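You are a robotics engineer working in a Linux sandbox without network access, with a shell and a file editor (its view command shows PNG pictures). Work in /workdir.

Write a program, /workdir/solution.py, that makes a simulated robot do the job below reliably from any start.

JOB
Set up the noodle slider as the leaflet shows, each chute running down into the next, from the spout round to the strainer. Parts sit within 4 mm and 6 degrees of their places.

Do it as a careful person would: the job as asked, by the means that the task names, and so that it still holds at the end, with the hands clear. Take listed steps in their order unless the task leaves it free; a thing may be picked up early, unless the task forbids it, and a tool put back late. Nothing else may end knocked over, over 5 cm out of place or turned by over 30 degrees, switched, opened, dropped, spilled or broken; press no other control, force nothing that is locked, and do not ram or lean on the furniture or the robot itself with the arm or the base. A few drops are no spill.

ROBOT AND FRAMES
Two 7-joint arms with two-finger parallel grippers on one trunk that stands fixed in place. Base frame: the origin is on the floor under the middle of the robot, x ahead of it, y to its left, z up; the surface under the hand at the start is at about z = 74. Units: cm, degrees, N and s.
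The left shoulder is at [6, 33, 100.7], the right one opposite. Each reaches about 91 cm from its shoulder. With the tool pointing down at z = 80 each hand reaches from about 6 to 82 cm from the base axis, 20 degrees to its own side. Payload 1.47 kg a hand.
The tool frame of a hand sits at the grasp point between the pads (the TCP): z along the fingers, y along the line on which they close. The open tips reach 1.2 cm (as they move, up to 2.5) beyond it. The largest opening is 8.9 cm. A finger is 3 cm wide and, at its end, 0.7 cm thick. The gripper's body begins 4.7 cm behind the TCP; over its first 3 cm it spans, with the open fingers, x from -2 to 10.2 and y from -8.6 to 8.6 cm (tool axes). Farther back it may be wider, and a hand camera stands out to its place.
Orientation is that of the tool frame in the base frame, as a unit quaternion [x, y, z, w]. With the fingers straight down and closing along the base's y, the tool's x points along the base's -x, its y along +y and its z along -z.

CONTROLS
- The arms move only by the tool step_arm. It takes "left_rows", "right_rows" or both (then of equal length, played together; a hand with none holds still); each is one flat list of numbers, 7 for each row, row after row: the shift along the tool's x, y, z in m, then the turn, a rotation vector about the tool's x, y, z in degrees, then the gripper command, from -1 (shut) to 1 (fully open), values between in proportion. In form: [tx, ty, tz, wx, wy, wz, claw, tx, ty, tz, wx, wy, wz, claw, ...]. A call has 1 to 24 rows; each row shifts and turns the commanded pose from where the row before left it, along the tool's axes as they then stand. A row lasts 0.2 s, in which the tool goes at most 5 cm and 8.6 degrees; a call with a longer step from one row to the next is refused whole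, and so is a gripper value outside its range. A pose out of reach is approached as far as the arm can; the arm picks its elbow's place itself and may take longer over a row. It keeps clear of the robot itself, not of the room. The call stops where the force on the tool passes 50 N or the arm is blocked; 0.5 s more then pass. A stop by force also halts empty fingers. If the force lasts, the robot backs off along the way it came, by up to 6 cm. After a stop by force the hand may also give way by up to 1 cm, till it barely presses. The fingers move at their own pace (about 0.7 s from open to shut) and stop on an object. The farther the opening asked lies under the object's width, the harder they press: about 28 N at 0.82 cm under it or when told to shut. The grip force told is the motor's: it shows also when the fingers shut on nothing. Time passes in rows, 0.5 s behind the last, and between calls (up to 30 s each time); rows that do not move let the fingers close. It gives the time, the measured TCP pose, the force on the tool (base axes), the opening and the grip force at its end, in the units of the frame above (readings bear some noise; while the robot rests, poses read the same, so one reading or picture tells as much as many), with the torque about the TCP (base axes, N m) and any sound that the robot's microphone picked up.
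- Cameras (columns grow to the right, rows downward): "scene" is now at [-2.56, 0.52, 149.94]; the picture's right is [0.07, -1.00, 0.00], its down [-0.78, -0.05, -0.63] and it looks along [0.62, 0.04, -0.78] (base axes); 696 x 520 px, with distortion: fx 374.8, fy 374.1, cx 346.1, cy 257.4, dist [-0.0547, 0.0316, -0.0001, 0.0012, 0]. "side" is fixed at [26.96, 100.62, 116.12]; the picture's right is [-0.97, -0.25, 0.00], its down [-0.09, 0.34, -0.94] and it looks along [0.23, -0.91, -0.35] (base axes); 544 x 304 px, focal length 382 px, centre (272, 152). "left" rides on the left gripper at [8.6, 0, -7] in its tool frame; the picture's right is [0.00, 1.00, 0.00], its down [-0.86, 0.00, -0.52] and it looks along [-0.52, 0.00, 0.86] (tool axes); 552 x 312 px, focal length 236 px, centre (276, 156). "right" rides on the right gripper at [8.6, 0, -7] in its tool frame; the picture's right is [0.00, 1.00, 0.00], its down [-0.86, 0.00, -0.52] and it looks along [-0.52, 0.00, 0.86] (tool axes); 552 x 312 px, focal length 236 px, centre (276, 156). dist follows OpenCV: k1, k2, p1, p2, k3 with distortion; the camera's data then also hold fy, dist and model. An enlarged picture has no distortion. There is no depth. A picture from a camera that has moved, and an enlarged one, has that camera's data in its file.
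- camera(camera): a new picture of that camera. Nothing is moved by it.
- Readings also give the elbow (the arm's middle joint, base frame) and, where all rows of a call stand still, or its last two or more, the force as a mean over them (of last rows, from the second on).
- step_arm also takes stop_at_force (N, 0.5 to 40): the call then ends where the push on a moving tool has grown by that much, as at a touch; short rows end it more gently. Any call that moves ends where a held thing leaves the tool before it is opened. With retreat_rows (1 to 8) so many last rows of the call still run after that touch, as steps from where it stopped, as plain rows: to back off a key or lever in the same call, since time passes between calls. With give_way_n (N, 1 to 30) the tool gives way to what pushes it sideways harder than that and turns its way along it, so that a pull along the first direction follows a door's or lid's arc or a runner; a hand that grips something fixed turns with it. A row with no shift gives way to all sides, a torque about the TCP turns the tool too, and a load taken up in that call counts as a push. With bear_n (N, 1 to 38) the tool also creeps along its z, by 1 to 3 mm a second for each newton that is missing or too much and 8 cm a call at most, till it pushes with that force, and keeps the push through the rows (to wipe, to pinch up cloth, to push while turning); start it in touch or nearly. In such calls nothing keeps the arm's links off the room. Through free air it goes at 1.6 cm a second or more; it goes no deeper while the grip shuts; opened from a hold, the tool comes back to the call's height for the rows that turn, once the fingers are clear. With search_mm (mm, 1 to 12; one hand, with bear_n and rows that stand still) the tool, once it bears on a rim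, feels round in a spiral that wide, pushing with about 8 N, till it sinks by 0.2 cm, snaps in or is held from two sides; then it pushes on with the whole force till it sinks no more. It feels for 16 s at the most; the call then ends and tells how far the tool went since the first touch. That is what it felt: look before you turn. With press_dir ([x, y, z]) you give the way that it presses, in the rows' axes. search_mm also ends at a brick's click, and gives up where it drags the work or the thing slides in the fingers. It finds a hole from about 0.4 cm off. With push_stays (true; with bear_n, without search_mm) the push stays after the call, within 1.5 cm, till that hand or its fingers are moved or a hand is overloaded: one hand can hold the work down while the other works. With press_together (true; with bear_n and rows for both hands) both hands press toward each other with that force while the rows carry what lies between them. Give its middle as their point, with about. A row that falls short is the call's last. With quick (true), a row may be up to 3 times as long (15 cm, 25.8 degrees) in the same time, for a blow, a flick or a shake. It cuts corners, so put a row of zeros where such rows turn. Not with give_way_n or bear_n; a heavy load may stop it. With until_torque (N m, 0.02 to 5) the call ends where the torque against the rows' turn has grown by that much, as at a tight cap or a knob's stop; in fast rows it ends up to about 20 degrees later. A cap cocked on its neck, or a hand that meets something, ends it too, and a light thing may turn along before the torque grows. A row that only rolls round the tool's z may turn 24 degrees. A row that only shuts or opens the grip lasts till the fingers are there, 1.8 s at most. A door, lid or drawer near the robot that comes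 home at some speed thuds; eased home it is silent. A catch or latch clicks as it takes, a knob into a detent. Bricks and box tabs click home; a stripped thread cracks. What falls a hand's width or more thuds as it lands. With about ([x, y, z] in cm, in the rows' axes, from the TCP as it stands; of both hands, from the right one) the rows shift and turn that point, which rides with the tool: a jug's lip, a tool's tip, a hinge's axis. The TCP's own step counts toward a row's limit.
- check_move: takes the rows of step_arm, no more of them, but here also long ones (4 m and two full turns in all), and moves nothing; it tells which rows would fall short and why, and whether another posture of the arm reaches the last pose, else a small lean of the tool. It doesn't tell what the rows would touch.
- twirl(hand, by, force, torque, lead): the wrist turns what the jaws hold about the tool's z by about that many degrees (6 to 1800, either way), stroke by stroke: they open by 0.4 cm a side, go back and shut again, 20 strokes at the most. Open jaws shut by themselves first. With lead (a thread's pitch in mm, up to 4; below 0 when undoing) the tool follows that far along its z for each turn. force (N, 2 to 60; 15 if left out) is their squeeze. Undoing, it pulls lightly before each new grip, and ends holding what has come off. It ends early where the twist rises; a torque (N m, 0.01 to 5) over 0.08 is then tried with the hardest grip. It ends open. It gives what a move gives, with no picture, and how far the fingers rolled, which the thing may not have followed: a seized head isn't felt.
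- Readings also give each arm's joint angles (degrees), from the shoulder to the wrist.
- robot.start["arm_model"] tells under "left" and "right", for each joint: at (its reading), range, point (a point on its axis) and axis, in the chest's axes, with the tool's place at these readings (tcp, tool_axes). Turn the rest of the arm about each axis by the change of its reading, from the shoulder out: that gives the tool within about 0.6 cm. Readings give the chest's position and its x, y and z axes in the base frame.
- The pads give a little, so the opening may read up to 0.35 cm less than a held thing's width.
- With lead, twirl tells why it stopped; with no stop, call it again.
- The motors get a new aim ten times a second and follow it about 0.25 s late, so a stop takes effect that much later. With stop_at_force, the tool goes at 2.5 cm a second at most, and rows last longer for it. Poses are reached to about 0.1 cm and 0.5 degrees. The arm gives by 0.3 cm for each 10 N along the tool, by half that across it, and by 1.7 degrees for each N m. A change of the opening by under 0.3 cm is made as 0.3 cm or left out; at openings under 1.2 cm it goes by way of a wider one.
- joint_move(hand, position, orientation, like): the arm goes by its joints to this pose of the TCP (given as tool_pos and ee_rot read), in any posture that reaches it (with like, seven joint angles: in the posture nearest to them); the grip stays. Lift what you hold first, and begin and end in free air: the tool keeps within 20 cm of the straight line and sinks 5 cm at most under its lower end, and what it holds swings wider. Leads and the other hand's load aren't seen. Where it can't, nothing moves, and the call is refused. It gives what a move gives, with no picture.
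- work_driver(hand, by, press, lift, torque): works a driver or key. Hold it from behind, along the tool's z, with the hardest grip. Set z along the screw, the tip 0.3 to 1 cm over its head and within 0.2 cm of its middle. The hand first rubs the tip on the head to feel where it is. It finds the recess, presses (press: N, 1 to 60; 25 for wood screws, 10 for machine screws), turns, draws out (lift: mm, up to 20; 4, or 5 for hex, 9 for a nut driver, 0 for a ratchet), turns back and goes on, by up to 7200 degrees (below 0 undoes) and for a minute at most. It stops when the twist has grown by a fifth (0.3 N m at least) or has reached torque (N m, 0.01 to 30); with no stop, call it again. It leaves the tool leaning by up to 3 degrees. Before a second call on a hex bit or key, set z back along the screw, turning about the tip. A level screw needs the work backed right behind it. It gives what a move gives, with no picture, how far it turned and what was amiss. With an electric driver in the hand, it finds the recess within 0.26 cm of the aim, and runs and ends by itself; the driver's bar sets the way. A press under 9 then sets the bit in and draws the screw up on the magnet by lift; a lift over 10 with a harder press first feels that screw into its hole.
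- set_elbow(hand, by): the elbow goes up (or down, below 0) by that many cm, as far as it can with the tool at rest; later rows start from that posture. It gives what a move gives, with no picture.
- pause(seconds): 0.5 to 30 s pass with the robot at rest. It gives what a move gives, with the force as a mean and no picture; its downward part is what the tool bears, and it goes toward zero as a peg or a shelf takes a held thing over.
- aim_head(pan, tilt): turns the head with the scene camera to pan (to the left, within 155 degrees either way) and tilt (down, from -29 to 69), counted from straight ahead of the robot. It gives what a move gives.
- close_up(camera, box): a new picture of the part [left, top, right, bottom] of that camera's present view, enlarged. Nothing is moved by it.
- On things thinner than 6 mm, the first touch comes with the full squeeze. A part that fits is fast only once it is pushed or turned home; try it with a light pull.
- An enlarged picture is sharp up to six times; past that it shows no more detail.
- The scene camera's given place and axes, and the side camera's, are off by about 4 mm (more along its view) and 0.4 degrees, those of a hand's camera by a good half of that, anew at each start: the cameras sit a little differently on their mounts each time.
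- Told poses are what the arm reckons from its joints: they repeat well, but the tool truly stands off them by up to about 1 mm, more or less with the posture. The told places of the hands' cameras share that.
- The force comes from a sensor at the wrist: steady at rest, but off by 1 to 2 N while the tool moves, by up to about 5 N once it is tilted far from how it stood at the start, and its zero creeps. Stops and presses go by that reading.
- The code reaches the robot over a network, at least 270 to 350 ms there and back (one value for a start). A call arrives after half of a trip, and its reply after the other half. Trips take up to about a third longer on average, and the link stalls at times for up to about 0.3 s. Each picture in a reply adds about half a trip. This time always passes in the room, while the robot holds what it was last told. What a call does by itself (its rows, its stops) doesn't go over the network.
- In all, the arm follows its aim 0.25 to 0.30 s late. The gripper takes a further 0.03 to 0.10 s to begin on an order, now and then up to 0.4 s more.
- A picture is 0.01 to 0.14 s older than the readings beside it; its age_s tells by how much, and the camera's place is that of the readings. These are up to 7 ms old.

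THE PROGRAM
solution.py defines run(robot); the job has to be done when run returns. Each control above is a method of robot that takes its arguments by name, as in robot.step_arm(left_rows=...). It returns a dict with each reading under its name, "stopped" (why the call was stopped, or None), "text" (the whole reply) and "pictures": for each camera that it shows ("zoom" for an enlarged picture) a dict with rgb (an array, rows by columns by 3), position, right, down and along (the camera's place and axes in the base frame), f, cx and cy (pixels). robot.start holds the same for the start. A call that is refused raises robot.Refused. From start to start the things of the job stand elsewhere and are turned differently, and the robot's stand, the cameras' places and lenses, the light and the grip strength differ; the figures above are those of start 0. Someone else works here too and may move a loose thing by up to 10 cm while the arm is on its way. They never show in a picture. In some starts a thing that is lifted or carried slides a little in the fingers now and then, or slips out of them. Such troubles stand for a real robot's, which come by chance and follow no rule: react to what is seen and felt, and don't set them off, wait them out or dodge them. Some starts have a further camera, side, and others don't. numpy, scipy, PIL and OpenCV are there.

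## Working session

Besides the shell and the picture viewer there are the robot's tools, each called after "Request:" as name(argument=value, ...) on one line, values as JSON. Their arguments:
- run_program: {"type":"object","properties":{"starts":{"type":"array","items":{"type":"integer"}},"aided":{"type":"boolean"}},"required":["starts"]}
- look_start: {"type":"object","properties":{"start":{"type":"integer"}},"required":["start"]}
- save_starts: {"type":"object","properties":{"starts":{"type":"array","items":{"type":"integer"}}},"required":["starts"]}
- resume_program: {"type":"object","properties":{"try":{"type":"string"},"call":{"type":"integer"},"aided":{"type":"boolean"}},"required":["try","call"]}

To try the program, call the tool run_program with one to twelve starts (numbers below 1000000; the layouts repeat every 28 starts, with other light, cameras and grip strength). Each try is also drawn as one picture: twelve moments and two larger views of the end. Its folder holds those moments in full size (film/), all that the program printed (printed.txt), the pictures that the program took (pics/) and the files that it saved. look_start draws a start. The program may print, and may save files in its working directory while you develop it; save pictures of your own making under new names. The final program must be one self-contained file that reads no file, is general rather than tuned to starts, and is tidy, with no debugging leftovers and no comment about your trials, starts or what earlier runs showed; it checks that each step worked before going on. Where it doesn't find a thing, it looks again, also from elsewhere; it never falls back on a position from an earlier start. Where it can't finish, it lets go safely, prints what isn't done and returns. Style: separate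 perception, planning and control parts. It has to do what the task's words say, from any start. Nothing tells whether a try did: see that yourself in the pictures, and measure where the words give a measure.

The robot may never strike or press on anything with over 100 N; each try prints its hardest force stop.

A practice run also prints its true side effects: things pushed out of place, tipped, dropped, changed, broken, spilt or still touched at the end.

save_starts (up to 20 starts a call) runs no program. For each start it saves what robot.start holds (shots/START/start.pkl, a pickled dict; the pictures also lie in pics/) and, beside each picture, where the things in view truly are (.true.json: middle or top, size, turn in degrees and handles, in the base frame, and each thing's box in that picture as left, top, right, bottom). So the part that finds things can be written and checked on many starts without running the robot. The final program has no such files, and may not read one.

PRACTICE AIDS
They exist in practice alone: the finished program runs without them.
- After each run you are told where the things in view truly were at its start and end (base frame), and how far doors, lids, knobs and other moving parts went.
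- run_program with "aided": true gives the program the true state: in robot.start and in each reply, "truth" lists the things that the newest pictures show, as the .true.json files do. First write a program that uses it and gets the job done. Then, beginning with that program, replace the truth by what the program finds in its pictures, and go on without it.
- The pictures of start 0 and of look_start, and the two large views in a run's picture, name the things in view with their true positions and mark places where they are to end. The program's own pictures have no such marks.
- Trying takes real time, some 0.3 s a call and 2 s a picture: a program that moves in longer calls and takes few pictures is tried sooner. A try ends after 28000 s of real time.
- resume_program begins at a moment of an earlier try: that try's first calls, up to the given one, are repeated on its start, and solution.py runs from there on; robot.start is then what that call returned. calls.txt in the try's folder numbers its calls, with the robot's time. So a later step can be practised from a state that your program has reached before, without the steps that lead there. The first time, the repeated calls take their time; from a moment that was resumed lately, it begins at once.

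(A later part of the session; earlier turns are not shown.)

```bash
cd /workdir && cat src/30_perception.py
```

```text
# ---------------------------------------------------------------- perception

# A tone is log(red / green), log(blue / green) and log brightness; these count from the table's.
TABLE_TONE = np.array([0.26, -0.36, 4.35])
PALETTE = [(WOOD, 0.0, 0.0, 0.0), (WOOD, -0.12, 0.16, 0.25), (BEECH, -0.08, -0.02, 0.48),
           (BLUE, -0.49, 0.43, 0.5), (GREEN, -0.55, -0.40, -0.25), (PALE, -0.26, -0.04, 0.45),
           (RED, 0.70, 0.12, -0.95), (YELLOW, -0.02, -0.60, -0.1), (GREY, -0.26, 0.32, -0.1),
           (WHITE, -0.23, 0.26, 0.6), (DARK, -0.18, 0.24, -1.15), (TEAL, -1.25, 0.30, -0.25)]
PLATE_CAST = np.array([-0.47, 0.415])
NOTHING = -1


def tone_of(rgb):
    logs = np.log(np.maximum(rgb, 0) + 8)
    return np.stack([logs[..., 0] - logs[..., 1], logs[..., 2] - logs[..., 1], logs.mean(-1)], -1)


def table_tone(rgb, expected):
    """The table's tone in a picture, or the expected one where little of the table shows."""
    tones = tone_of(rgb[::4, ::4].astype(np.float32)).reshape(-1, 3)
    found = np.array(expected, float)
    for width in (0.16, 0.1):
        alike = np.linalg.norm(tones[:, :2] - found[:2], axis=1) < width
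        if alike.mean() < 0.08:
            return np.array(expected, float)
        found = np.median(tones[alike], axis=0)
    return found


def camera_pose(picture):
    axes = np.column_stack([picture["right"], picture["down"], picture["along"]])
    left, _, right = np.linalg.svd(axes)
    return make_pose(picture["position"], left @ right)


class View:
    """A picture without distortion, the pose of its camera and the table's tone in it."""

    def __init__(self, picture, pose, tone):
        self.rgb = np.asarray(picture["rgb"], np.float32)
        self.focal, self.middle = picture["f"], np.array([picture["cx"], picture["cy"]]) - 0.5
        self.size = np.array(self.rgb.shape[1::-1])
        self.pose, self.tone = pose, tone
        self.screens = []         # (shape, pose) of the fingers and what they held at the time

    def hiders(self, shape, others):
        """What may hide the shape, in the camera's frame."""
        to_camera = invert(self.pose)
        return [(s, to_camera @ p) for s, p in (*others, *(screen for screen in self.screens if screen[0] is not shape))]

    def pixels(self, local):
        return self.middle + self.focal * local[..., :2] / np.maximum(local[..., 2:], 0.5)

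    def project(self, points):
        return self.pixels(apply(invert(self.pose), points))

    def rays(self, pixels):
        flat = (np.asarray(pixels, float) - self.middle) / self.focal
        return np.concatenate([flat, np.ones_like(flat[..., :1])], -1)

    def on_level(self, pixels, z):
        """Where the rays through these pixels meet the level plane at z."""
        ways = self.rays(pixels) @ self.pose[:3, :3].T
        return self.pose[:3, 3] + ways * (z - self.pose[2, 3]) / np.minimum(ways[..., 2:], -1e-3)

    def shows(self, pixels, border=3):
        return np.all((pixels >= border) & (pixels <= self.size - 1 - border), axis=-1)

    def likeness(self, rgb, spread=0.08, shade=0.5):
        """How like each colour of the palette these pixel values are, from 0 to 1."""
        tones = tone_of(rgb)
        width = spread ** 2 + (2.2 * np.exp(-tones[..., 2])) ** 2
        tones = tones - self.tone.astype(np.float32)
        result = np.zeros((TEAL + 1,) + width.shape, np.float32)
        for colour, red, blue, light in PALETTE:
            off = ((tones[..., 0] - red) ** 2 + (tones[..., 1] - blue) ** 2)
            off = off / (width + 0.06 * (red ** 2 + blue ** 2) * (colour in (GREEN, RED, YELLOW, TEAL)))
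            result[colour] = np.maximum(result[colour], np.exp(-0.5 * (off + ((tones[..., 2] - light) / shade) ** 2)))
        return result

    def chance(self, colours, scale):
        """For each pixel of the scaled picture, the chance that it has one of these colours."""
        small = cv2.resize(self.rgb, None, fx=scale, fy=scale, interpolation=cv2.INTER_AREA)
        likeness = self.likeness(small)
        return likeness[list(colours)].sum(0) / (likeness.sum(0) + 1e-3)

    def print_chance(self, scale):
        """The same for printed paper, which is white with fine dark lines all over."""
        grey, white = self.rgb.mean(2), cv2.blur(self.chance([WHITE], 1.0), (5, 5))
        lines = cv2.morphologyEx(grey, cv2.MORPH_BLACKHAT, np.ones((5, 5))) > 0.15 * (grey + 20)
        chance = np.minimum(cv2.blur(lines.astype(np.float32), (9, 9)) / 0.15, 1) * np.minimum(white / 0.4, 1)
        return cv2.resize(chance, None, fx=scale, fy=scale, interpolation=cv2.INTER_AREA)


def cast_rays(rays, bodies):
    """Depth and colour of what each ray meets first; bodies are (shape, pose in the camera's frame)."""
    nearness, colours = np.zeros(len(rays)), np.full(len(rays), NOTHING)
    ways = unit(rays)
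    for shape, pose in bodies:
        centre = apply(pose, shape.centre)
        near = np.nonzero(centre @ centre - np.maximum(ways @ centre, 0) ** 2 < shape.radius ** 2)[0]
        if not len(near):
            continue
        facing = np.nonzero(shape.normals @ invert(pose)[:3, 3] > shape.offsets + 1e-4)[0]
        triangles = apply(pose, shape.corners)[shape.faces[facing]].transpose(0, 2, 1)
        solid = np.abs(np.linalg.det(triangles)) > 1e-9
        if not solid.any():
            continue
        inverses = np.linalg.inv(triangles[solid]).astype(np.float32)
        a, b, c = (rays[near].astype(np.float32) @ inverses[:, k].T for k in range(3))
        hits = (a + b + c) * (np.minimum(np.minimum(a, b), c) >= -1e-6)
        first = hits.argmax(1)
        found = hits[np.arange(len(near)), first]
        closer = found > nearness[near]
        nearness[near[closer]] = found[closer]
        colours[near[closer]] = shape.colours[facing[solid][first[closer]]]
    return 1 / np.maximum(nearness, 1e-6), colours


def visible_edges(view, shape, pose, others, most=450):
    """Points on the shape's edges in view, their normals in the picture and the colours on both sides."""
    local = invert(view.pose) @ pose
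    front = (shape.normals @ invert(local)[:3, 3] > shape.offsets)[shape.edge_faces]
    edges = shape.edges[(front[:, 0] != front[:, 1]) | (shape.creases & front.any(1))]
    ends = apply(local, shape.corners)[edges]
    ahead = ends[..., 2].min(1) > 1
    edges, ends = edges[ahead], ends[ahead]
    spans = np.diff(view.pixels(ends), axis=1)[:, 0]
    lengths = np.linalg.norm(spans, axis=1)
    marks = np.concatenate([[0], np.cumsum(lengths)])
    at = np.arange(1.5, marks[-1], 3.0)
    k = np.searchsorted(marks, at) - 1
    share = (at - marks[k]) / lengths[k]
    share = (share * ends[k, 0, 2] / (share * ends[k, 0, 2] + (1 - share) * ends[k, 1, 2]))[:, None]
    points = shape.corners[edges[k, 0]] * (1 - share) + shape.corners[edges[k, 1]] * share
    keep = np.nonzero(view.shows(view.pixels(apply(local, points))))[0]
    keep = keep[::1 + len(keep) // (2 * most)]
    points, normals = points[keep], unit(spans[k[keep]])[:, ::-1] * (-1, 1)
    seen = apply(local, points)
    pixels = view.pixels(seen)
    rays = view.rays(np.concatenate([pixels, pixels - 1.7 * normals, pixels + 1.7 * normals]))
    depths, colours = cast_rays(rays, [(shape, local), *view.hiders(shape, others)])
    free = depths[:len(seen)] > seen[:, 2] - 0.06
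    return points[free], normals[free], colours.reshape(3, -1)[1:, free]


def edge_candidates(view, pixels, normals, sides, reach, count=4):
    """Offsets along each normal at which the picture has an edge, and how well each suits the colours."""
    half = int(reach) + 4
    steps = np.arange(-half, half + 0.25, 0.5)
    profile = 0
    for aside in (-1.2, 0, 1.2):
        grid = pixels[:, None] + steps[:, None] * normals[:, None] + aside * normals[:, None, ::-1] * (1, -1)
        grid = grid.astype(np.float32)
        profile += cv2.remap(view.rgb, grid[..., 0], grid[..., 1], cv2.INTER_CUBIC, None, cv2.BORDER_REPLICATE) / 3
    slope = 2 * np.linalg.norm(gaussian_filter1d(profile, 1.4, axis=1, order=1), axis=2)
    peaks = (slope >= np.roll(slope, 1, 1)) & (slope > np.roll(slope, -1, 1)) & (np.abs(steps) <= reach)
    contrast = (slope / (profile.mean(2) + 30)) ** 2
    likeness = view.likeness(gaussian_filter1d(profile, 1.0, axis=1), spread=0.13, shade=0.9)
    rows = np.arange(len(pixels))
    weights = peaks * contrast / (contrast + 0.035 ** 2)
    for own, other, lag in ((sides[0], sides[1], 4), (sides[1], sides[0], -4)):
        suits = np.where((own == NOTHING)[:, None], 1 - 0.75 * likeness[other, rows], 0.15 + 0.85 * likeness[own, rows])
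        weights = weights * np.roll(suits, lag, 1)
    best = np.clip(np.argsort(-weights, axis=1)[:, :count], 1, len(steps) - 2)
    before, top, after = (slope[rows[:, None], best + d] for d in (-1, 0, 1))
    fraction = np.clip(0.5 * (before - after) / np.minimum(before - 2 * top + after, -1e-6), -0.5, 0.5)
    return steps[best] + 0.5 * fraction, weights[rows[:, None], best]


@dataclass
class Fit:
    pose: np.ndarray
    quality: float = 0.0      # the share of the outline that lies on edges of the picture
    support: float = 0.0      # the same for all edges, weighted by how well their colours suit
    firmness: float = 0.0     # the same share in the direction of shift that is confirmed least
    covariance: np.ndarray = None


def align_edges(slopes, offsets, weights, start, widths, tries):
    """The change of the unknowns (each with a unit prior) that brings most points onto candidates."""
    size = len(start)
    spread = np.random.default_rng(0).normal(size=(tries, size)) * np.linspace(0, 1.2, tries)[:, None]
    changes, products = spread, np.einsum("mi,mj->mij", slopes, slopes).reshape(len(slopes), -1)
    trust = min(0.25, 60 / len(slopes))
    for number, width in enumerate(widths):
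        misses = offsets - (changes @ slopes.T)[..., None]
        pull = weights * np.exp(-0.5 * np.minimum((misses / width) ** 2, 40))
        total = pull.sum(2) + 0.06
        if number and number % 3 == 0 and len(changes) > 4:
            scores = trust * np.log(total).sum(1) - 0.5 * np.sum((start + changes) ** 2, axis=1)
            keep = np.argsort(-scores)[:max(4, len(changes) // 2)]
            changes, pull, total = changes[keep], pull[keep], total[keep]
        pull *= (trust / width ** 2 / total)[..., None]
        information = (pull.sum(2) @ products).reshape(-1, size, size) + np.eye(size)
        changes = np.linalg.solve(information, ((pull * offsets).sum(2) @ slopes - start)[..., None])[..., 0]
    best = np.argmax(trust * np.log(total).sum(1) - 0.5 * np.sum((start + changes) ** 2, axis=1))
    return changes[best], information[best]


def fit_pose(views, shape, guess, spread, others=(), axes=None):
    """Fits the shape's edges to the views. spread says how far the guess may be off along and
    about the axes of a frame, by default level ones through the shape's centre."""
    axes = shift(*apply(guess, shape.centre)) if axes is None else axes
    spread, held = np.asarray(spread, float), invert(axes) @ guess

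    def pose_at(unknowns):
        return axes @ nudged(np.eye(4), unknowns * spread) @ held

    unknowns = np.zeros(6)
    for stage, limit in enumerate((45, 7, 3)):
        pose, found = pose_at(unknowns), []
        for view in views:
            points, normals, sides = visible_edges(view, shape, pose, others)
            if len(points) < 3:
                continue
            pixels = view.project(apply(pose, points))
            slopes = np.stack([np.sum((view.project(apply(pose_at(unknowns + step), points)) - pixels) * normals, 1)
                               for step in 0.01 * np.eye(6)], 1) * 100
            reach = np.clip(2.2 * np.percentile(np.linalg.norm(slopes, axis=1), 80), 3, limit)
            found.append((slopes, *edge_candidates(view, pixels, normals, sides, reach), sides[0] != sides[1],
                          np.full(len(points), reach)))
        if sum(len(f[0]) for f in found) < 15:
            return Fit(guess)
        slopes, offsets, weights, outline, reach = map(np.concatenate, zip(*found))
        widths = np.geomspace(max(reach.mean() / 4, 0.8), 0.8 if stage == 0 else 0.55, 13 if stage == 0 else 7)
        change, information = align_edges(slopes, offsets, weights, unknowns, widths, 32 if stage == 0 else 1)
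        unknowns = unknowns + change
    match = np.max(weights * np.exp(-0.5 * ((offsets - (slopes @ change)[:, None]) / 0.9) ** 2), axis=1)
    if outline.sum() < 10:
        return Fit(guess)
    good, shifts = np.minimum(match[outline] / 0.25, 1), slopes[outline, :3] / spread[:3]
    firmness = eigvalsh(shifts.T * good @ shifts, shifts.T @ shifts + 1e-3 * np.eye(3))[0]
    return Fit(pose_at(unknowns), good.mean(), match.mean(), firmness, np.linalg.inv(information) * np.outer(spread, spread))


def draw_outline(canvas, view, shape, pose, scale, origin=(0, 0)):
    for hull in shape.hulls:
        pixels = (view.project(apply(pose, hull)) + 0.5) * scale - 0.5 - origin
        corners = np.round(np.clip(pixels, -4000, 4000) * 8).astype(np.int32)
        cv2.fillConvexPoly(canvas, cv2.convexHull(corners), 1, cv2.LINE_8, 3)
    return canvas


def match_outline(view, kind, attitudes, level, region, explained):
    """Places where the shape, standing on the level in one of the attitudes, covers a patch of its
    own colours. Gives (score, pose), best first; region(point) says where it may stand."""
    shape, tile, margin = kind.shape, 24, 100
    distance = np.linalg.norm(view.on_level(view.size / 2, level) - view.pose[:3, 3])
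    scale = min(1.0, distance / view.focal / max(0.16, shape.radius / 30))
    chance = view.print_chance(scale) if kind is LEAFLET else view.chance(set(shape.colours) - {DARK}, scale)
    hidden = np.zeros(chance.shape, np.uint8)
    for other, pose in (*explained, *view.screens):
        draw_outline(hidden, view, other, pose, scale)
    hidden = cv2.dilate(hidden, np.ones((2, 2))) > 0
    evidence = np.pad(chance * ~hidden, margin)
    chance = np.pad(np.where(hidden, np.float32(0.4), chance), margin, constant_values=0.4)
    found = []
    for top, left in itertools.product(range(0, hidden.shape[0], tile), range(0, hidden.shape[1], tile)):
        middle = (np.array([left, top]) + tile / 2 + 0.5) / scale - 0.5
        if evidence[top + margin - 3:top + margin + tile + 3, left + margin - 3:left + margin + tile + 3].sum() < 15:
            continue
        for attitude in attitudes:
            centre = apply(attitude, shape.centre)
            point = view.on_level(middle, level + centre[2])
            depth = apply(invert(view.pose), point)[2]
            half = int(1.25 * shape.radius * view.focal * scale / max(depth, 1)) + 5
            if half > margin - tile or not region(point):
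                continue
            origin = np.array([left, top]) + tile // 2 - half
            inside = draw_outline(np.zeros((2 * half + 1,) * 2, np.uint8), view, shape,
                                  shift(*(point - centre)) @ attitude, scale, origin)
            band = cv2.dilate(inside, np.ones((7, 7))) - inside
            template = (inside / max(inside.sum(), 1) - 0.8 * band / max(band.sum(), 1)).astype(np.float32)
            window = chance[top + margin - half:, left + margin - half:][:tile + 2 * half, :tile + 2 * half]
            _, score, _, (x, y) = cv2.minMaxLoc(cv2.matchTemplate(window, template, cv2.TM_CCORR))
            if score > 0.25:
                point = view.on_level((np.array([left + x, top + y]) + 0.5) / scale - 0.5, level + centre[2])
                found.append((score, shift(*(point - centre)) @ attitude))
    return sorted(found, key=lambda item: -item[0])



class Silhouette:
    """Where a view has colours of a shape that the known bodies don't account for."""

    def __init__(self, view, shape, others):
        self.view, self.shape, self.scale = view, shape, 280 / view.size[0]
        colours = sorted(set(shape.colours))
        maps = np.stack([view.chance([colour], self.scale) for colour in colours])
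        rows, columns = np.indices(maps.shape[1:])
        pixels = (np.column_stack([columns.ravel(), rows.ravel()]) + 0.5) / self.scale - 0.5
        depths, expected = cast_rays(view.rays(pixels), view.hiders(shape, others))
        explained = cv2.dilate(np.isin(expected, colours).reshape(rows.shape).astype(np.uint8), np.ones((3, 3))) > 0
        values = np.minimum(2.0 * maps.sum(0) + 0.5 * maps - 1, np.where(explained, 0.05, 2))
        self.values = np.stack([cv2.GaussianBlur(value.astype(np.float32), (0, 0), 0.8) for value in values])
        self.depths = depths.reshape(rows.shape)
        self.layers = np.searchsorted(colours, shape.colours[shape.samples[1]])

    def pixels(self, count, random):
        """Pixels drawn from the unexplained patches."""
        weights = np.maximum(cv2.blur(self.values.max(0), (3, 3)), 0).astype(float) ** 2 + 1e-9
        rows, columns = np.unravel_index(random.choice(weights.size, count, p=weights.ravel() / weights.sum()), weights.shape)
        return (np.column_stack([columns, rows]) + 0.5) / self.scale - 0.5

    def scores(self, rotations, positions):
        """How much of these patches, less how much else, the shape covers in each of many poses."""
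        points, faces = self.shape.samples
        to_camera = invert(self.view.pose).astype(np.float32)
        turned = (to_camera[:3, :3] @ rotations).transpose(0, 2, 1)
        local = points.astype(np.float32) @ turned + apply(to_camera, positions).astype(np.float32)[:, None]
        facing = np.maximum(-np.sum(self.shape.normals[faces].astype(np.float32) @ turned * local, 2), 0)
        columns, rows = ((self.view.pixels(local) + 0.5) * self.scale).astype(int).transpose(2, 0, 1)
        inside = (rows > 0) & (rows < self.depths.shape[0]) & (columns > 0) & (columns < self.depths.shape[1])
        rows, columns = rows * inside, columns * inside
        shown = inside & (local[..., 2] < self.depths[rows, columns] + 0.4)
        return 4 * np.mean(facing / np.maximum(local[..., 2], 1) * shown * self.values[self.layers, rows, columns], 1)


def match_silhouettes(views, shape, others, table, region):
    """Poses of any attitude in which the shape accounts best for patches of its colours in the views.
    Gives (score, pose), best first; region(points) says where its middle may be."""
    silhouettes, random = [Silhouette(view, shape, others) for view in views], np.random.default_rng(0)
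    spokes = shape.samples[0] - shape.centre

    def judge(rotations, centres):
        matrices = rotations.as_matrix().astype(np.float32)
        centres[:, 2] = np.maximum(centres[:, 2], table - (matrices[:, 2] @ spokes.T).min(1))
        origins = centres - matrices @ shape.centre
        scores = np.mean([silhouette.scores(matrices, origins) for silhouette in silhouettes], axis=0)
        return scores - 0.004 * (centres[:, 2] - table) - 9 * ~region(centres)

    count = 6000 // len(views)
    centres = np.vstack([s.view.on_level(s.pixels(count, random), table + 1 + random.exponential(4, (count, 1))) for s in silhouettes])
    rotations = Rotation.random(len(centres), 0)
    scores = judge(rotations, centres)
    for keep, step in zip(np.geomspace(500, 40, 22).astype(int), np.geomspace(1.0, 0.12, 22)):
        best = np.repeat(np.argsort(-scores)[:keep], 8)
        noise = step * random.normal(size=(len(best), 6)) * np.tile(np.linspace(0, 1.2, 8), keep)[:, None]
        rotations, centres = rotations[best] * Rotation.from_rotvec(0.45 * noise[:, 3:]), centres[best] + noise[:, :3]
        scores = judge(rotations, centres)
        best = 8 * np.arange(keep) + scores.reshape(keep, 8).argmax(1)
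        rotations, centres, scores = rotations[best], centres[best], scores[best]
    return [(scores[k], make_pose(centres[k], rotations[k].as_matrix()) @ shift(*-shape.centre)) for k in np.argsort(-scores)]
```

```bash
cd /workdir && cat src/35_eyes.py src/38_scene.py
```

```text
def shown_colours(view, shape, pose, others):
    """The share of the shape that the view shows, and the share of that which has the shape's colours."""
    corners = view.project(apply(pose, shape.corners))
    grid = np.linspace(corners.min(0), corners.max(0), 28)
    pixels = np.stack(np.meshgrid(grid[:, 0], grid[:, 1]), -1).reshape(-1, 2)
    depths, colours = cast_rays(view.rays(pixels), [(shape, invert(view.pose) @ pose)])
    total = np.sum(colours != NOTHING)
    keep = (colours != NOTHING) & view.shows(pixels)
    pixels, depths = pixels[keep], depths[keep]
    pixels = pixels[cast_rays(view.rays(pixels), view.hiders(shape, others))[0] > depths]
    if len(pixels) < 5:
        return 0.0, 0.0
    columns, rows = np.round(pixels).astype(int).T
    likeness = view.likeness(view.rgb[rows, columns])
    own = set(shape.colours) | ({WHITE, GREY, DARK} if {WHITE, GREY} & set(shape.colours) else set())
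    return len(pixels) / total, np.mean(likeness[list(own)].sum(0) / (likeness.sum(0) + 1e-3))


def coverage(views, shape, pose, others):
    """The same over several views."""
    shown, coloured = np.transpose([shown_colours(view, shape, pose, others) for view in views])
    return shown.max(), np.average(coloured, weights=shown + 1e-9)


def best_fit(views, shape, guesses, spread, others):
    """The best of the fits that start at the guesses; spread counts along and about the shape's own axes."""
    return max((fit_pose(views, shape, guess, spread, others, guess @ shift(*shape.centre)) for guess in guesses),
               key=lambda fit: fit.support)


def credit(views, shape, fit, others):
    """How sure it is, from 0 to 1, that the fitted shape is there. White takes on the colours round it."""
    shown, coloured = coverage(views, shape, fit.pose, others)
    enough = 0.45 if shape.colours[0] == WHITE else 0.7
    return min(fit.quality, 2 * fit.firmness) * min(coloured / enough, 1) if shown > 0.2 else 0.0


def fit_anyhow(views, kind, others, table, region):
    """The best fit of a part that may lie in any attitude, or None if nothing looks like it."""
    shape, guesses = kind.shape, []
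    matches = match_silhouettes(views, shape, others, table, region)
    rolls = [turn(Y, 180)] + ([turn(axis, angle) for axis in (X, Y) for angle in (90, -90)] if kind is PUMP else [])
    for score, match in matches:
        if score > max(0.15, 0.8 * matches[0][0]) and len(guesses) < 8:
            for pose in [match] + [shape.turned(match, roll) for roll in rolls * (kind not in RODS)]:
                if all(distance_between(pose, guess) > 1.5 or angle_between(kind.nearest(pose, guess), guess) > 25 for guess in guesses):
                    guesses.append(pose)
    if not guesses:
        return None
    rough = best_fit(views, shape, guesses, (0.5, 0.5, 0.5, 7, 7, 7), others)
    return best_fit(views, shape, kind.alike(rough.pose), (0.3, 0.3, 0.3, 4, 4, 8), others)


def likely_places(views, kind, level, region, others):
    """Guesses, best first and apart from each other, for a thing that stands on the level."""
    attitudes = [turn(Z, yaw) for yaw in kind.headings]
    matches = [match for view in views for match in match_outline(view, kind, attitudes, level, region, others)]
    centres = []
    for _, pose in sorted(matches, key=lambda match: -match[0]):
        centre = apply(pose, kind.shape.centre)
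        if len(centres) < 4 and all(np.linalg.norm(centre - other) > 0.4 * kind.shape.radius for other in centres):
            centres.append(centre)
            yield pose


def solve_mount(cameras, fits, pose, pose_spread, mount_spread):
    """The camera's error on its mount, and the base's pose, that best explain fits from several camera poses."""
    centre = BASE.shape.centre
    arm_error = np.diag(np.repeat((0.04, 0.06), 3) ** 2)
    whiteners = [np.linalg.cholesky(np.linalg.inv(4 * fit.covariance + arm_error)).T for fit in fits]

    def unpack(unknowns):
        return (nudged(np.eye(4), unknowns[:6] * np.repeat(mount_spread, 3)),
                nudged(pose, unknowns[6:] * pose_spread, centre))

    def misses(unknowns):
        error, base = unpack(unknowns)
        found = [camera @ error @ invert(camera) @ fit.pose for camera, fit in zip(cameras, fits)]
        return np.concatenate([unknowns] + [w @ np.r_[apply(f, centre) - apply(base, centre), rotation_vector(f @ invert(base))]
                                            for w, f in zip(whiteners, found)])

    return unpack(least_squares(misses, np.zeros(12), loss="soft_l1", f_scale=2.0).x)


CAMERA_PITCH = 31.16
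CAMERA_MOUNT = shift(8.6, 0, -7) @ turn(Y, -CAMERA_PITCH) @ turn(Z, 90)


class Eyes:
    """Takes pictures, and keeps what is known of each camera's mount and colours."""

    def __init__(self, link, arms):
        self.link, self.arms = link, arms
        self.lenses, self.errors, self.tones, self.casts = {}, {}, {}, {}
        for camera in ("scene", "left", "right"):
            picture = link.robot.start["pictures"].get(camera) or link.call("camera", camera=camera)["pictures"][camera]
            self.errors[camera], self.tones[camera] = np.eye(4), table_tone(picture["rgb"], TABLE_TONE)
            self.lenses[camera] = View(picture, camera_pose(picture), self.tones[camera])

    def calibrate(self, camera, views, fits, base, base_spread, mount_spread):
        """Corrects the camera's mount by fits of the base, and gives the base's pose. The colour cast is taken
        from the base's plate, which has no sheen as the table has."""
        error, base = solve_mount([view.pose for view in views], fits, base, base_spread, mount_spread)
        plate, colours = BASE.shape.cloud[np.isclose(BASE.shape.cloud[:, 2], PLATE_TOP)], []
        for view, fit in zip(views, fits):
            pixels = view.project(apply(fit.pose, plate))
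            columns, rows = np.round(pixels[view.shows(pixels)]).astype(int).T
            colours.append(view.rgb[rows, columns])
        self.errors[camera] = self.errors[camera] @ error
        self.casts[camera] = np.median(tone_of(np.vstack(colours)), axis=0)[:2] - PLATE_CAST
        return base

    def view(self, camera, box=None):
        whole = box is None
        box = [0, 0, *self.lenses[camera].size] if whole else box
        picture = self.link.call("close_up", camera=camera, box=[int(value) for value in box])["pictures"]["zoom"]
        tone = table_tone(picture["rgb"], self.tones[camera])
        tone[:2] = self.casts.get(camera, tone[:2])
        if whole:
            self.tones[camera], self.lenses[camera].pose = tone, camera_pose(picture)
        view = View(picture, camera_pose(picture) @ self.errors[camera], tone)
        view.screens = [body for arm in self.arms.values() for body in arm.bodies]
        return view

    def view_of(self, camera, point, radius):
        """An enlarged view of the ball round the point."""
        lens = self.lenses[camera]
        if camera in self.arms:
            lens.pose = self.arms[camera].pose @ CAMERA_MOUNT
        local = apply(invert(lens.pose @ self.errors[camera]), point)
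        zoom = np.clip(lens.size[1] / 2 * local[2] / (radius * lens.focal), 1, 5)
        size = np.round(lens.size / zoom)
        corner = np.clip(np.round(lens.pixels(local) - size / 2), 0, lens.size - size)
        return self.view(camera, [*corner, *(corner + size)])

    def views_of(self, camera, kind, pose):
        return [self.view_of(camera, apply(pose, point), radius) for point, radius in kind.marks]

    def tool_in(self, camera, view):
        """The tool's pose as a hand's view tells it, which is finer than the readings."""
        return view.pose @ invert(CAMERA_MOUNT @ self.errors[camera])


TABLE = 74.0


def upright(pose):
    return make_pose(pose[:3, 3]) @ turn(Z, heading(pose[:, 0]))


class Scene:
    """What is known of the things on the table, and how views bring it up to date."""

    def __init__(self, steps):
        self.steps, self.table = steps, TABLE
        self.base, self.holder = Thing("base", BASE), Thing("pillar holder", HOLDER)
        self.fixtures = [self.base, Thing("carton", CARTON), Thing("leaflet", LEAFLET), self.holder]
        self.parts = [Thing("chute" if step.kind is CHUTE else step.name, step.kind)
                      for step in sorted(steps, key=lambda step: (step.kind is not CHUTE, -step.kind.shape.radius))]

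    def placed(self, *but):
        """The things that stand somewhere; a lost one counts as being where it was last seen."""
        return [t for t in self.fixtures + self.parts if t.pose is not None and not t.held_by and t not in but]

    def bodies(self, *but):
        return [thing.body for thing in self.placed(*but) if not thing.lost]

    def loose(self, kind):
        return [part for part in self.parts if part.kind is kind and part.step is None and not part.lost]

    def part_of(self, step):
        return next((part for part in self.parts if part.step is step and not part.lost), None)

    def undone(self):
        return [step for step in self.steps if self.part_of(step) is None]

    def carrier_of(self, step):
        return self.part_of(step.carrier) if step.carrier else self.base

    def place_of(self, step):
        """Where the part has to go: onto its carrier as that stands, turned as the leaflet shows if the play allows."""
        meant, seat = self.base.pose @ step.place, self.carrier_of(step).pose @ step.seat
        twist = wrap(heading(seat[:, 0]) - heading(meant[:, 0]))
        return shift(*seat[:3, 3]) @ turn(Z, twist - np.clip(twist, -1.5, 1.5)) @ make_pose(rotation=meant[:3, :3])

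    def on_table(self, points, margin=0):
        x, y, _ = np.transpose(points)
        if self.base.pose is None:
            return (25 < x) & (x < 80) & (abs(y) < 40)
        return (abs(x - self.base.centre[0] - 10.5) < 36.5 - margin) & (abs(y - self.base.centre[1]) < 75 - margin)

    def update(self, views):
        """Checks the known things in a wide view and the closer ones after it, and searches for the lost."""
        for things in (self.fixtures, self.parts):
            suited = {thing: views[:1] if thing.kind.shape.radius > 17 else views[1:] for thing in things}
            for thing in things:
                if not (thing.lost or thing.held_by):
                    self.review(thing, suited[thing])
            for thing in things:
                if thing.lost and not thing.astray:
                    self.find(thing, suited[thing])

    def rebase(self, pose):
        """Takes the base's pose as the hands' cameras found it; all else is to be found anew from there."""
        error, self.table = pose @ invert(self.base.pose), pose[2, 3]
        for thing in self.placed():
            thing.pose, thing.lost = error @ thing.pose, thing is not self.base

    def review(self, thing, views):
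        shape, others = thing.kind.shape, self.bodies(thing)
        shown, coloured = coverage(views, shape, thing.pose, others)
        if shown < 0.4 or thing.step and coloured > 0.6:
            return
        fit = fit_pose(views, shape, thing.pose, (0.5, 0.5, 0.1, 0.1, 0.1, 2), others)
        if credit(views, shape, fit, others) < thing.kind.credible:
            thing.lost = True
        elif thing.step is None and distance_between(fit.pose, thing.pose) > 0.35:
            self.relocate(thing, fit.pose)

    def relocate(self, thing, pose):
        if thing is self.base and thing.pose is not None:
            for part in self.parts:
                if part.step:
                    part.pose = pose @ invert(thing.pose) @ part.pose
        thing.pose, thing.step, thing.lost = upright(pose) if tilt_of(pose) < 3 else pose, None, False

    def find_seated(self, thing, views):
        """Looks for the thing in the free seats of its kind; tells whether it sits right in one."""
        shape, others = thing.kind.shape, self.bodies()
        for step in self.undone():
            if step.kind is thing.kind and self.base.pose is not None and self.carrier_of(step):
                fit = best_fit(views, shape, [self.place_of(step) @ sag for sag in step.sags], (0.3, 0.3, 0.2, 1, 1, 1), others)
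                if credit(views, shape, fit, others) > 0.6 and self.sits_right(step, fit.pose):
                    thing.pose, thing.step, thing.lost, thing.astray = fit.pose, step, False, False
                    return True
        return False

    def find(self, thing, views):
        """Searches for the thing upright: in its seat, where it was, in the holder, and then all over the table."""
        if self.find_seated(thing, views):
            return
        kind, others = thing.kind, self.bodies()
        hints = [] if thing.pose is None or thing.step else [thing.pose]
        if kind in RODS and not self.holder.lost:
            hints += [self.holder.pose @ hole @ shift(z=-PEG_LENGTH) for hole in HOLDER_HOLES]
        best, slack = (kind.credible, None), 0.5 + kind.shape.radius / 25
        for guess in itertools.chain(hints, likely_places(views, kind, self.table, self.on_table, others)):
            if not self.taken(guess):
                fit = best_fit(views, kind.shape, [guess] if kind in RODS else kind.alike(guess), (slack, slack, 0.1, 0.1, 0.1, 7), others)
                sure = credit(views, kind.shape, fit, others)
                if sure > best[0] and not self.taken(fit.pose):
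                    best = sure, fit.pose
                if best[0] > 0.85:
                    break
        if best[1] is not None:
            self.relocate(thing, best[1])

    def traces_of(self, part, views):
        """Points at which single views have something like the part, the likeliest first."""
        region = partial(self.on_table, margin=5)
        matches = [match_silhouettes([view], part.kind.shape, self.bodies(), self.table, region)[0] for view in views]
        return [apply(pose, part.kind.shape.centre) for score, pose in sorted(matches, key=lambda match: -match[0]) if score > 0.3]

    def locate(self, part, views):
        """Searches views from several sides for the part in any attitude."""
        if self.find_seated(part, views):
            return
        shape, others = part.kind.shape, self.bodies()
        fit = fit_anyhow(views, part.kind, others, self.table, self.on_table)
        if fit is None or credit(views, shape, fit, others) < 0.5 or self.taken(fit.pose):
            return
        pose = fit.pose
        if part.kind in RODS:
            # Its ends are alike: the foot is the lower one, or else the one nearer to where the foot last was.
            last = pose if part.pose is None else part.pose
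            pose = min((pose, shape.turned(pose, turn(Y, 180))), key=lambda end: distance_between(end, last) - 12 * end[2, 2])
        self.relocate(part, pose)

    def taken(self, pose):
        return any(distance_between(pose, part.pose) < 1.5 for part in self.parts if not (part.lost or part.held_by))

    def sits_right(self, step, pose):
        """Whether a part in this pose is down in its seat and stands as it should."""
        def near(place):
            offset = apply(pose, step.kind.shape.centre) - apply(place, step.kind.shape.centre)
            twist = 0 if step.kind.turns > 4 else abs(wrap(heading(pose[:, 0]) - heading(place[:, 0])))
            return offset[2] < 0.35 and np.linalg.norm(offset[:2]) < 0.55 and tilt_of(invert(place) @ pose) < 3.2 and twist < 5

        return any(near(step.kind.nearest(self.place_of(step) @ sag, pose)) for sag in step.sags)

    def measure(self, thing, views, guesses, spread):
        """Fits the thing to close views; tells whether it is about where it was thought to be."""
        others = self.bodies(thing)
        fit = best_fit(views, thing.kind.shape, guesses, spread, others)
        thing.lost = credit(views, thing.kind.shape, fit, others) < 0.28
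        if not thing.lost:
            thing.pose = thing.kind.nearest(fit.pose, thing.pose)
        return not thing.lost

    def measure_seat(self, step, views, seat):
        """Fits the carrier to close views of the seat; tells whether it is about where it was."""
        carrier = self.carrier_of(step)
        spread = (0.2, 0.2, 0.15, 0.1, 0.1, 0.3 if carrier is self.base else 2)
        fit = fit_pose(views, carrier.kind.shape, carrier.pose, spread, self.bodies(carrier), axes=shift(*seat))
        if min(fit.quality, 2 * fit.firmness) > 0.33:
            carrier.pose = fit.pose
        return carrier.pose is fit.pose

    def measure_hold(self, kind, views, tool, hold):
        """A held part's pose in the tool frame, which may have slid from the given one; None if it doesn't show."""
        others, best = self.bodies(), None
        for slack, slid in ((1, 0), (3, 0), (6, 0), (3, 0.6), (3, 1.2), (3, 1.8), (3, 2.4)):
            spread = slack * np.array([0.15, 0.08, 0.15, 1, 2, 1.5])
            fit = fit_pose(views, kind.shape, shift(z=-slid) @ tool @ hold, spread, others, axes=tool @ shift(z=1.5))
            if best is None or fit.support > 1.1 * best.support:
                best = fit
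        return invert(tool) @ best.pose if credit(views, kind.shape, best, others) > 0.28 else None
```

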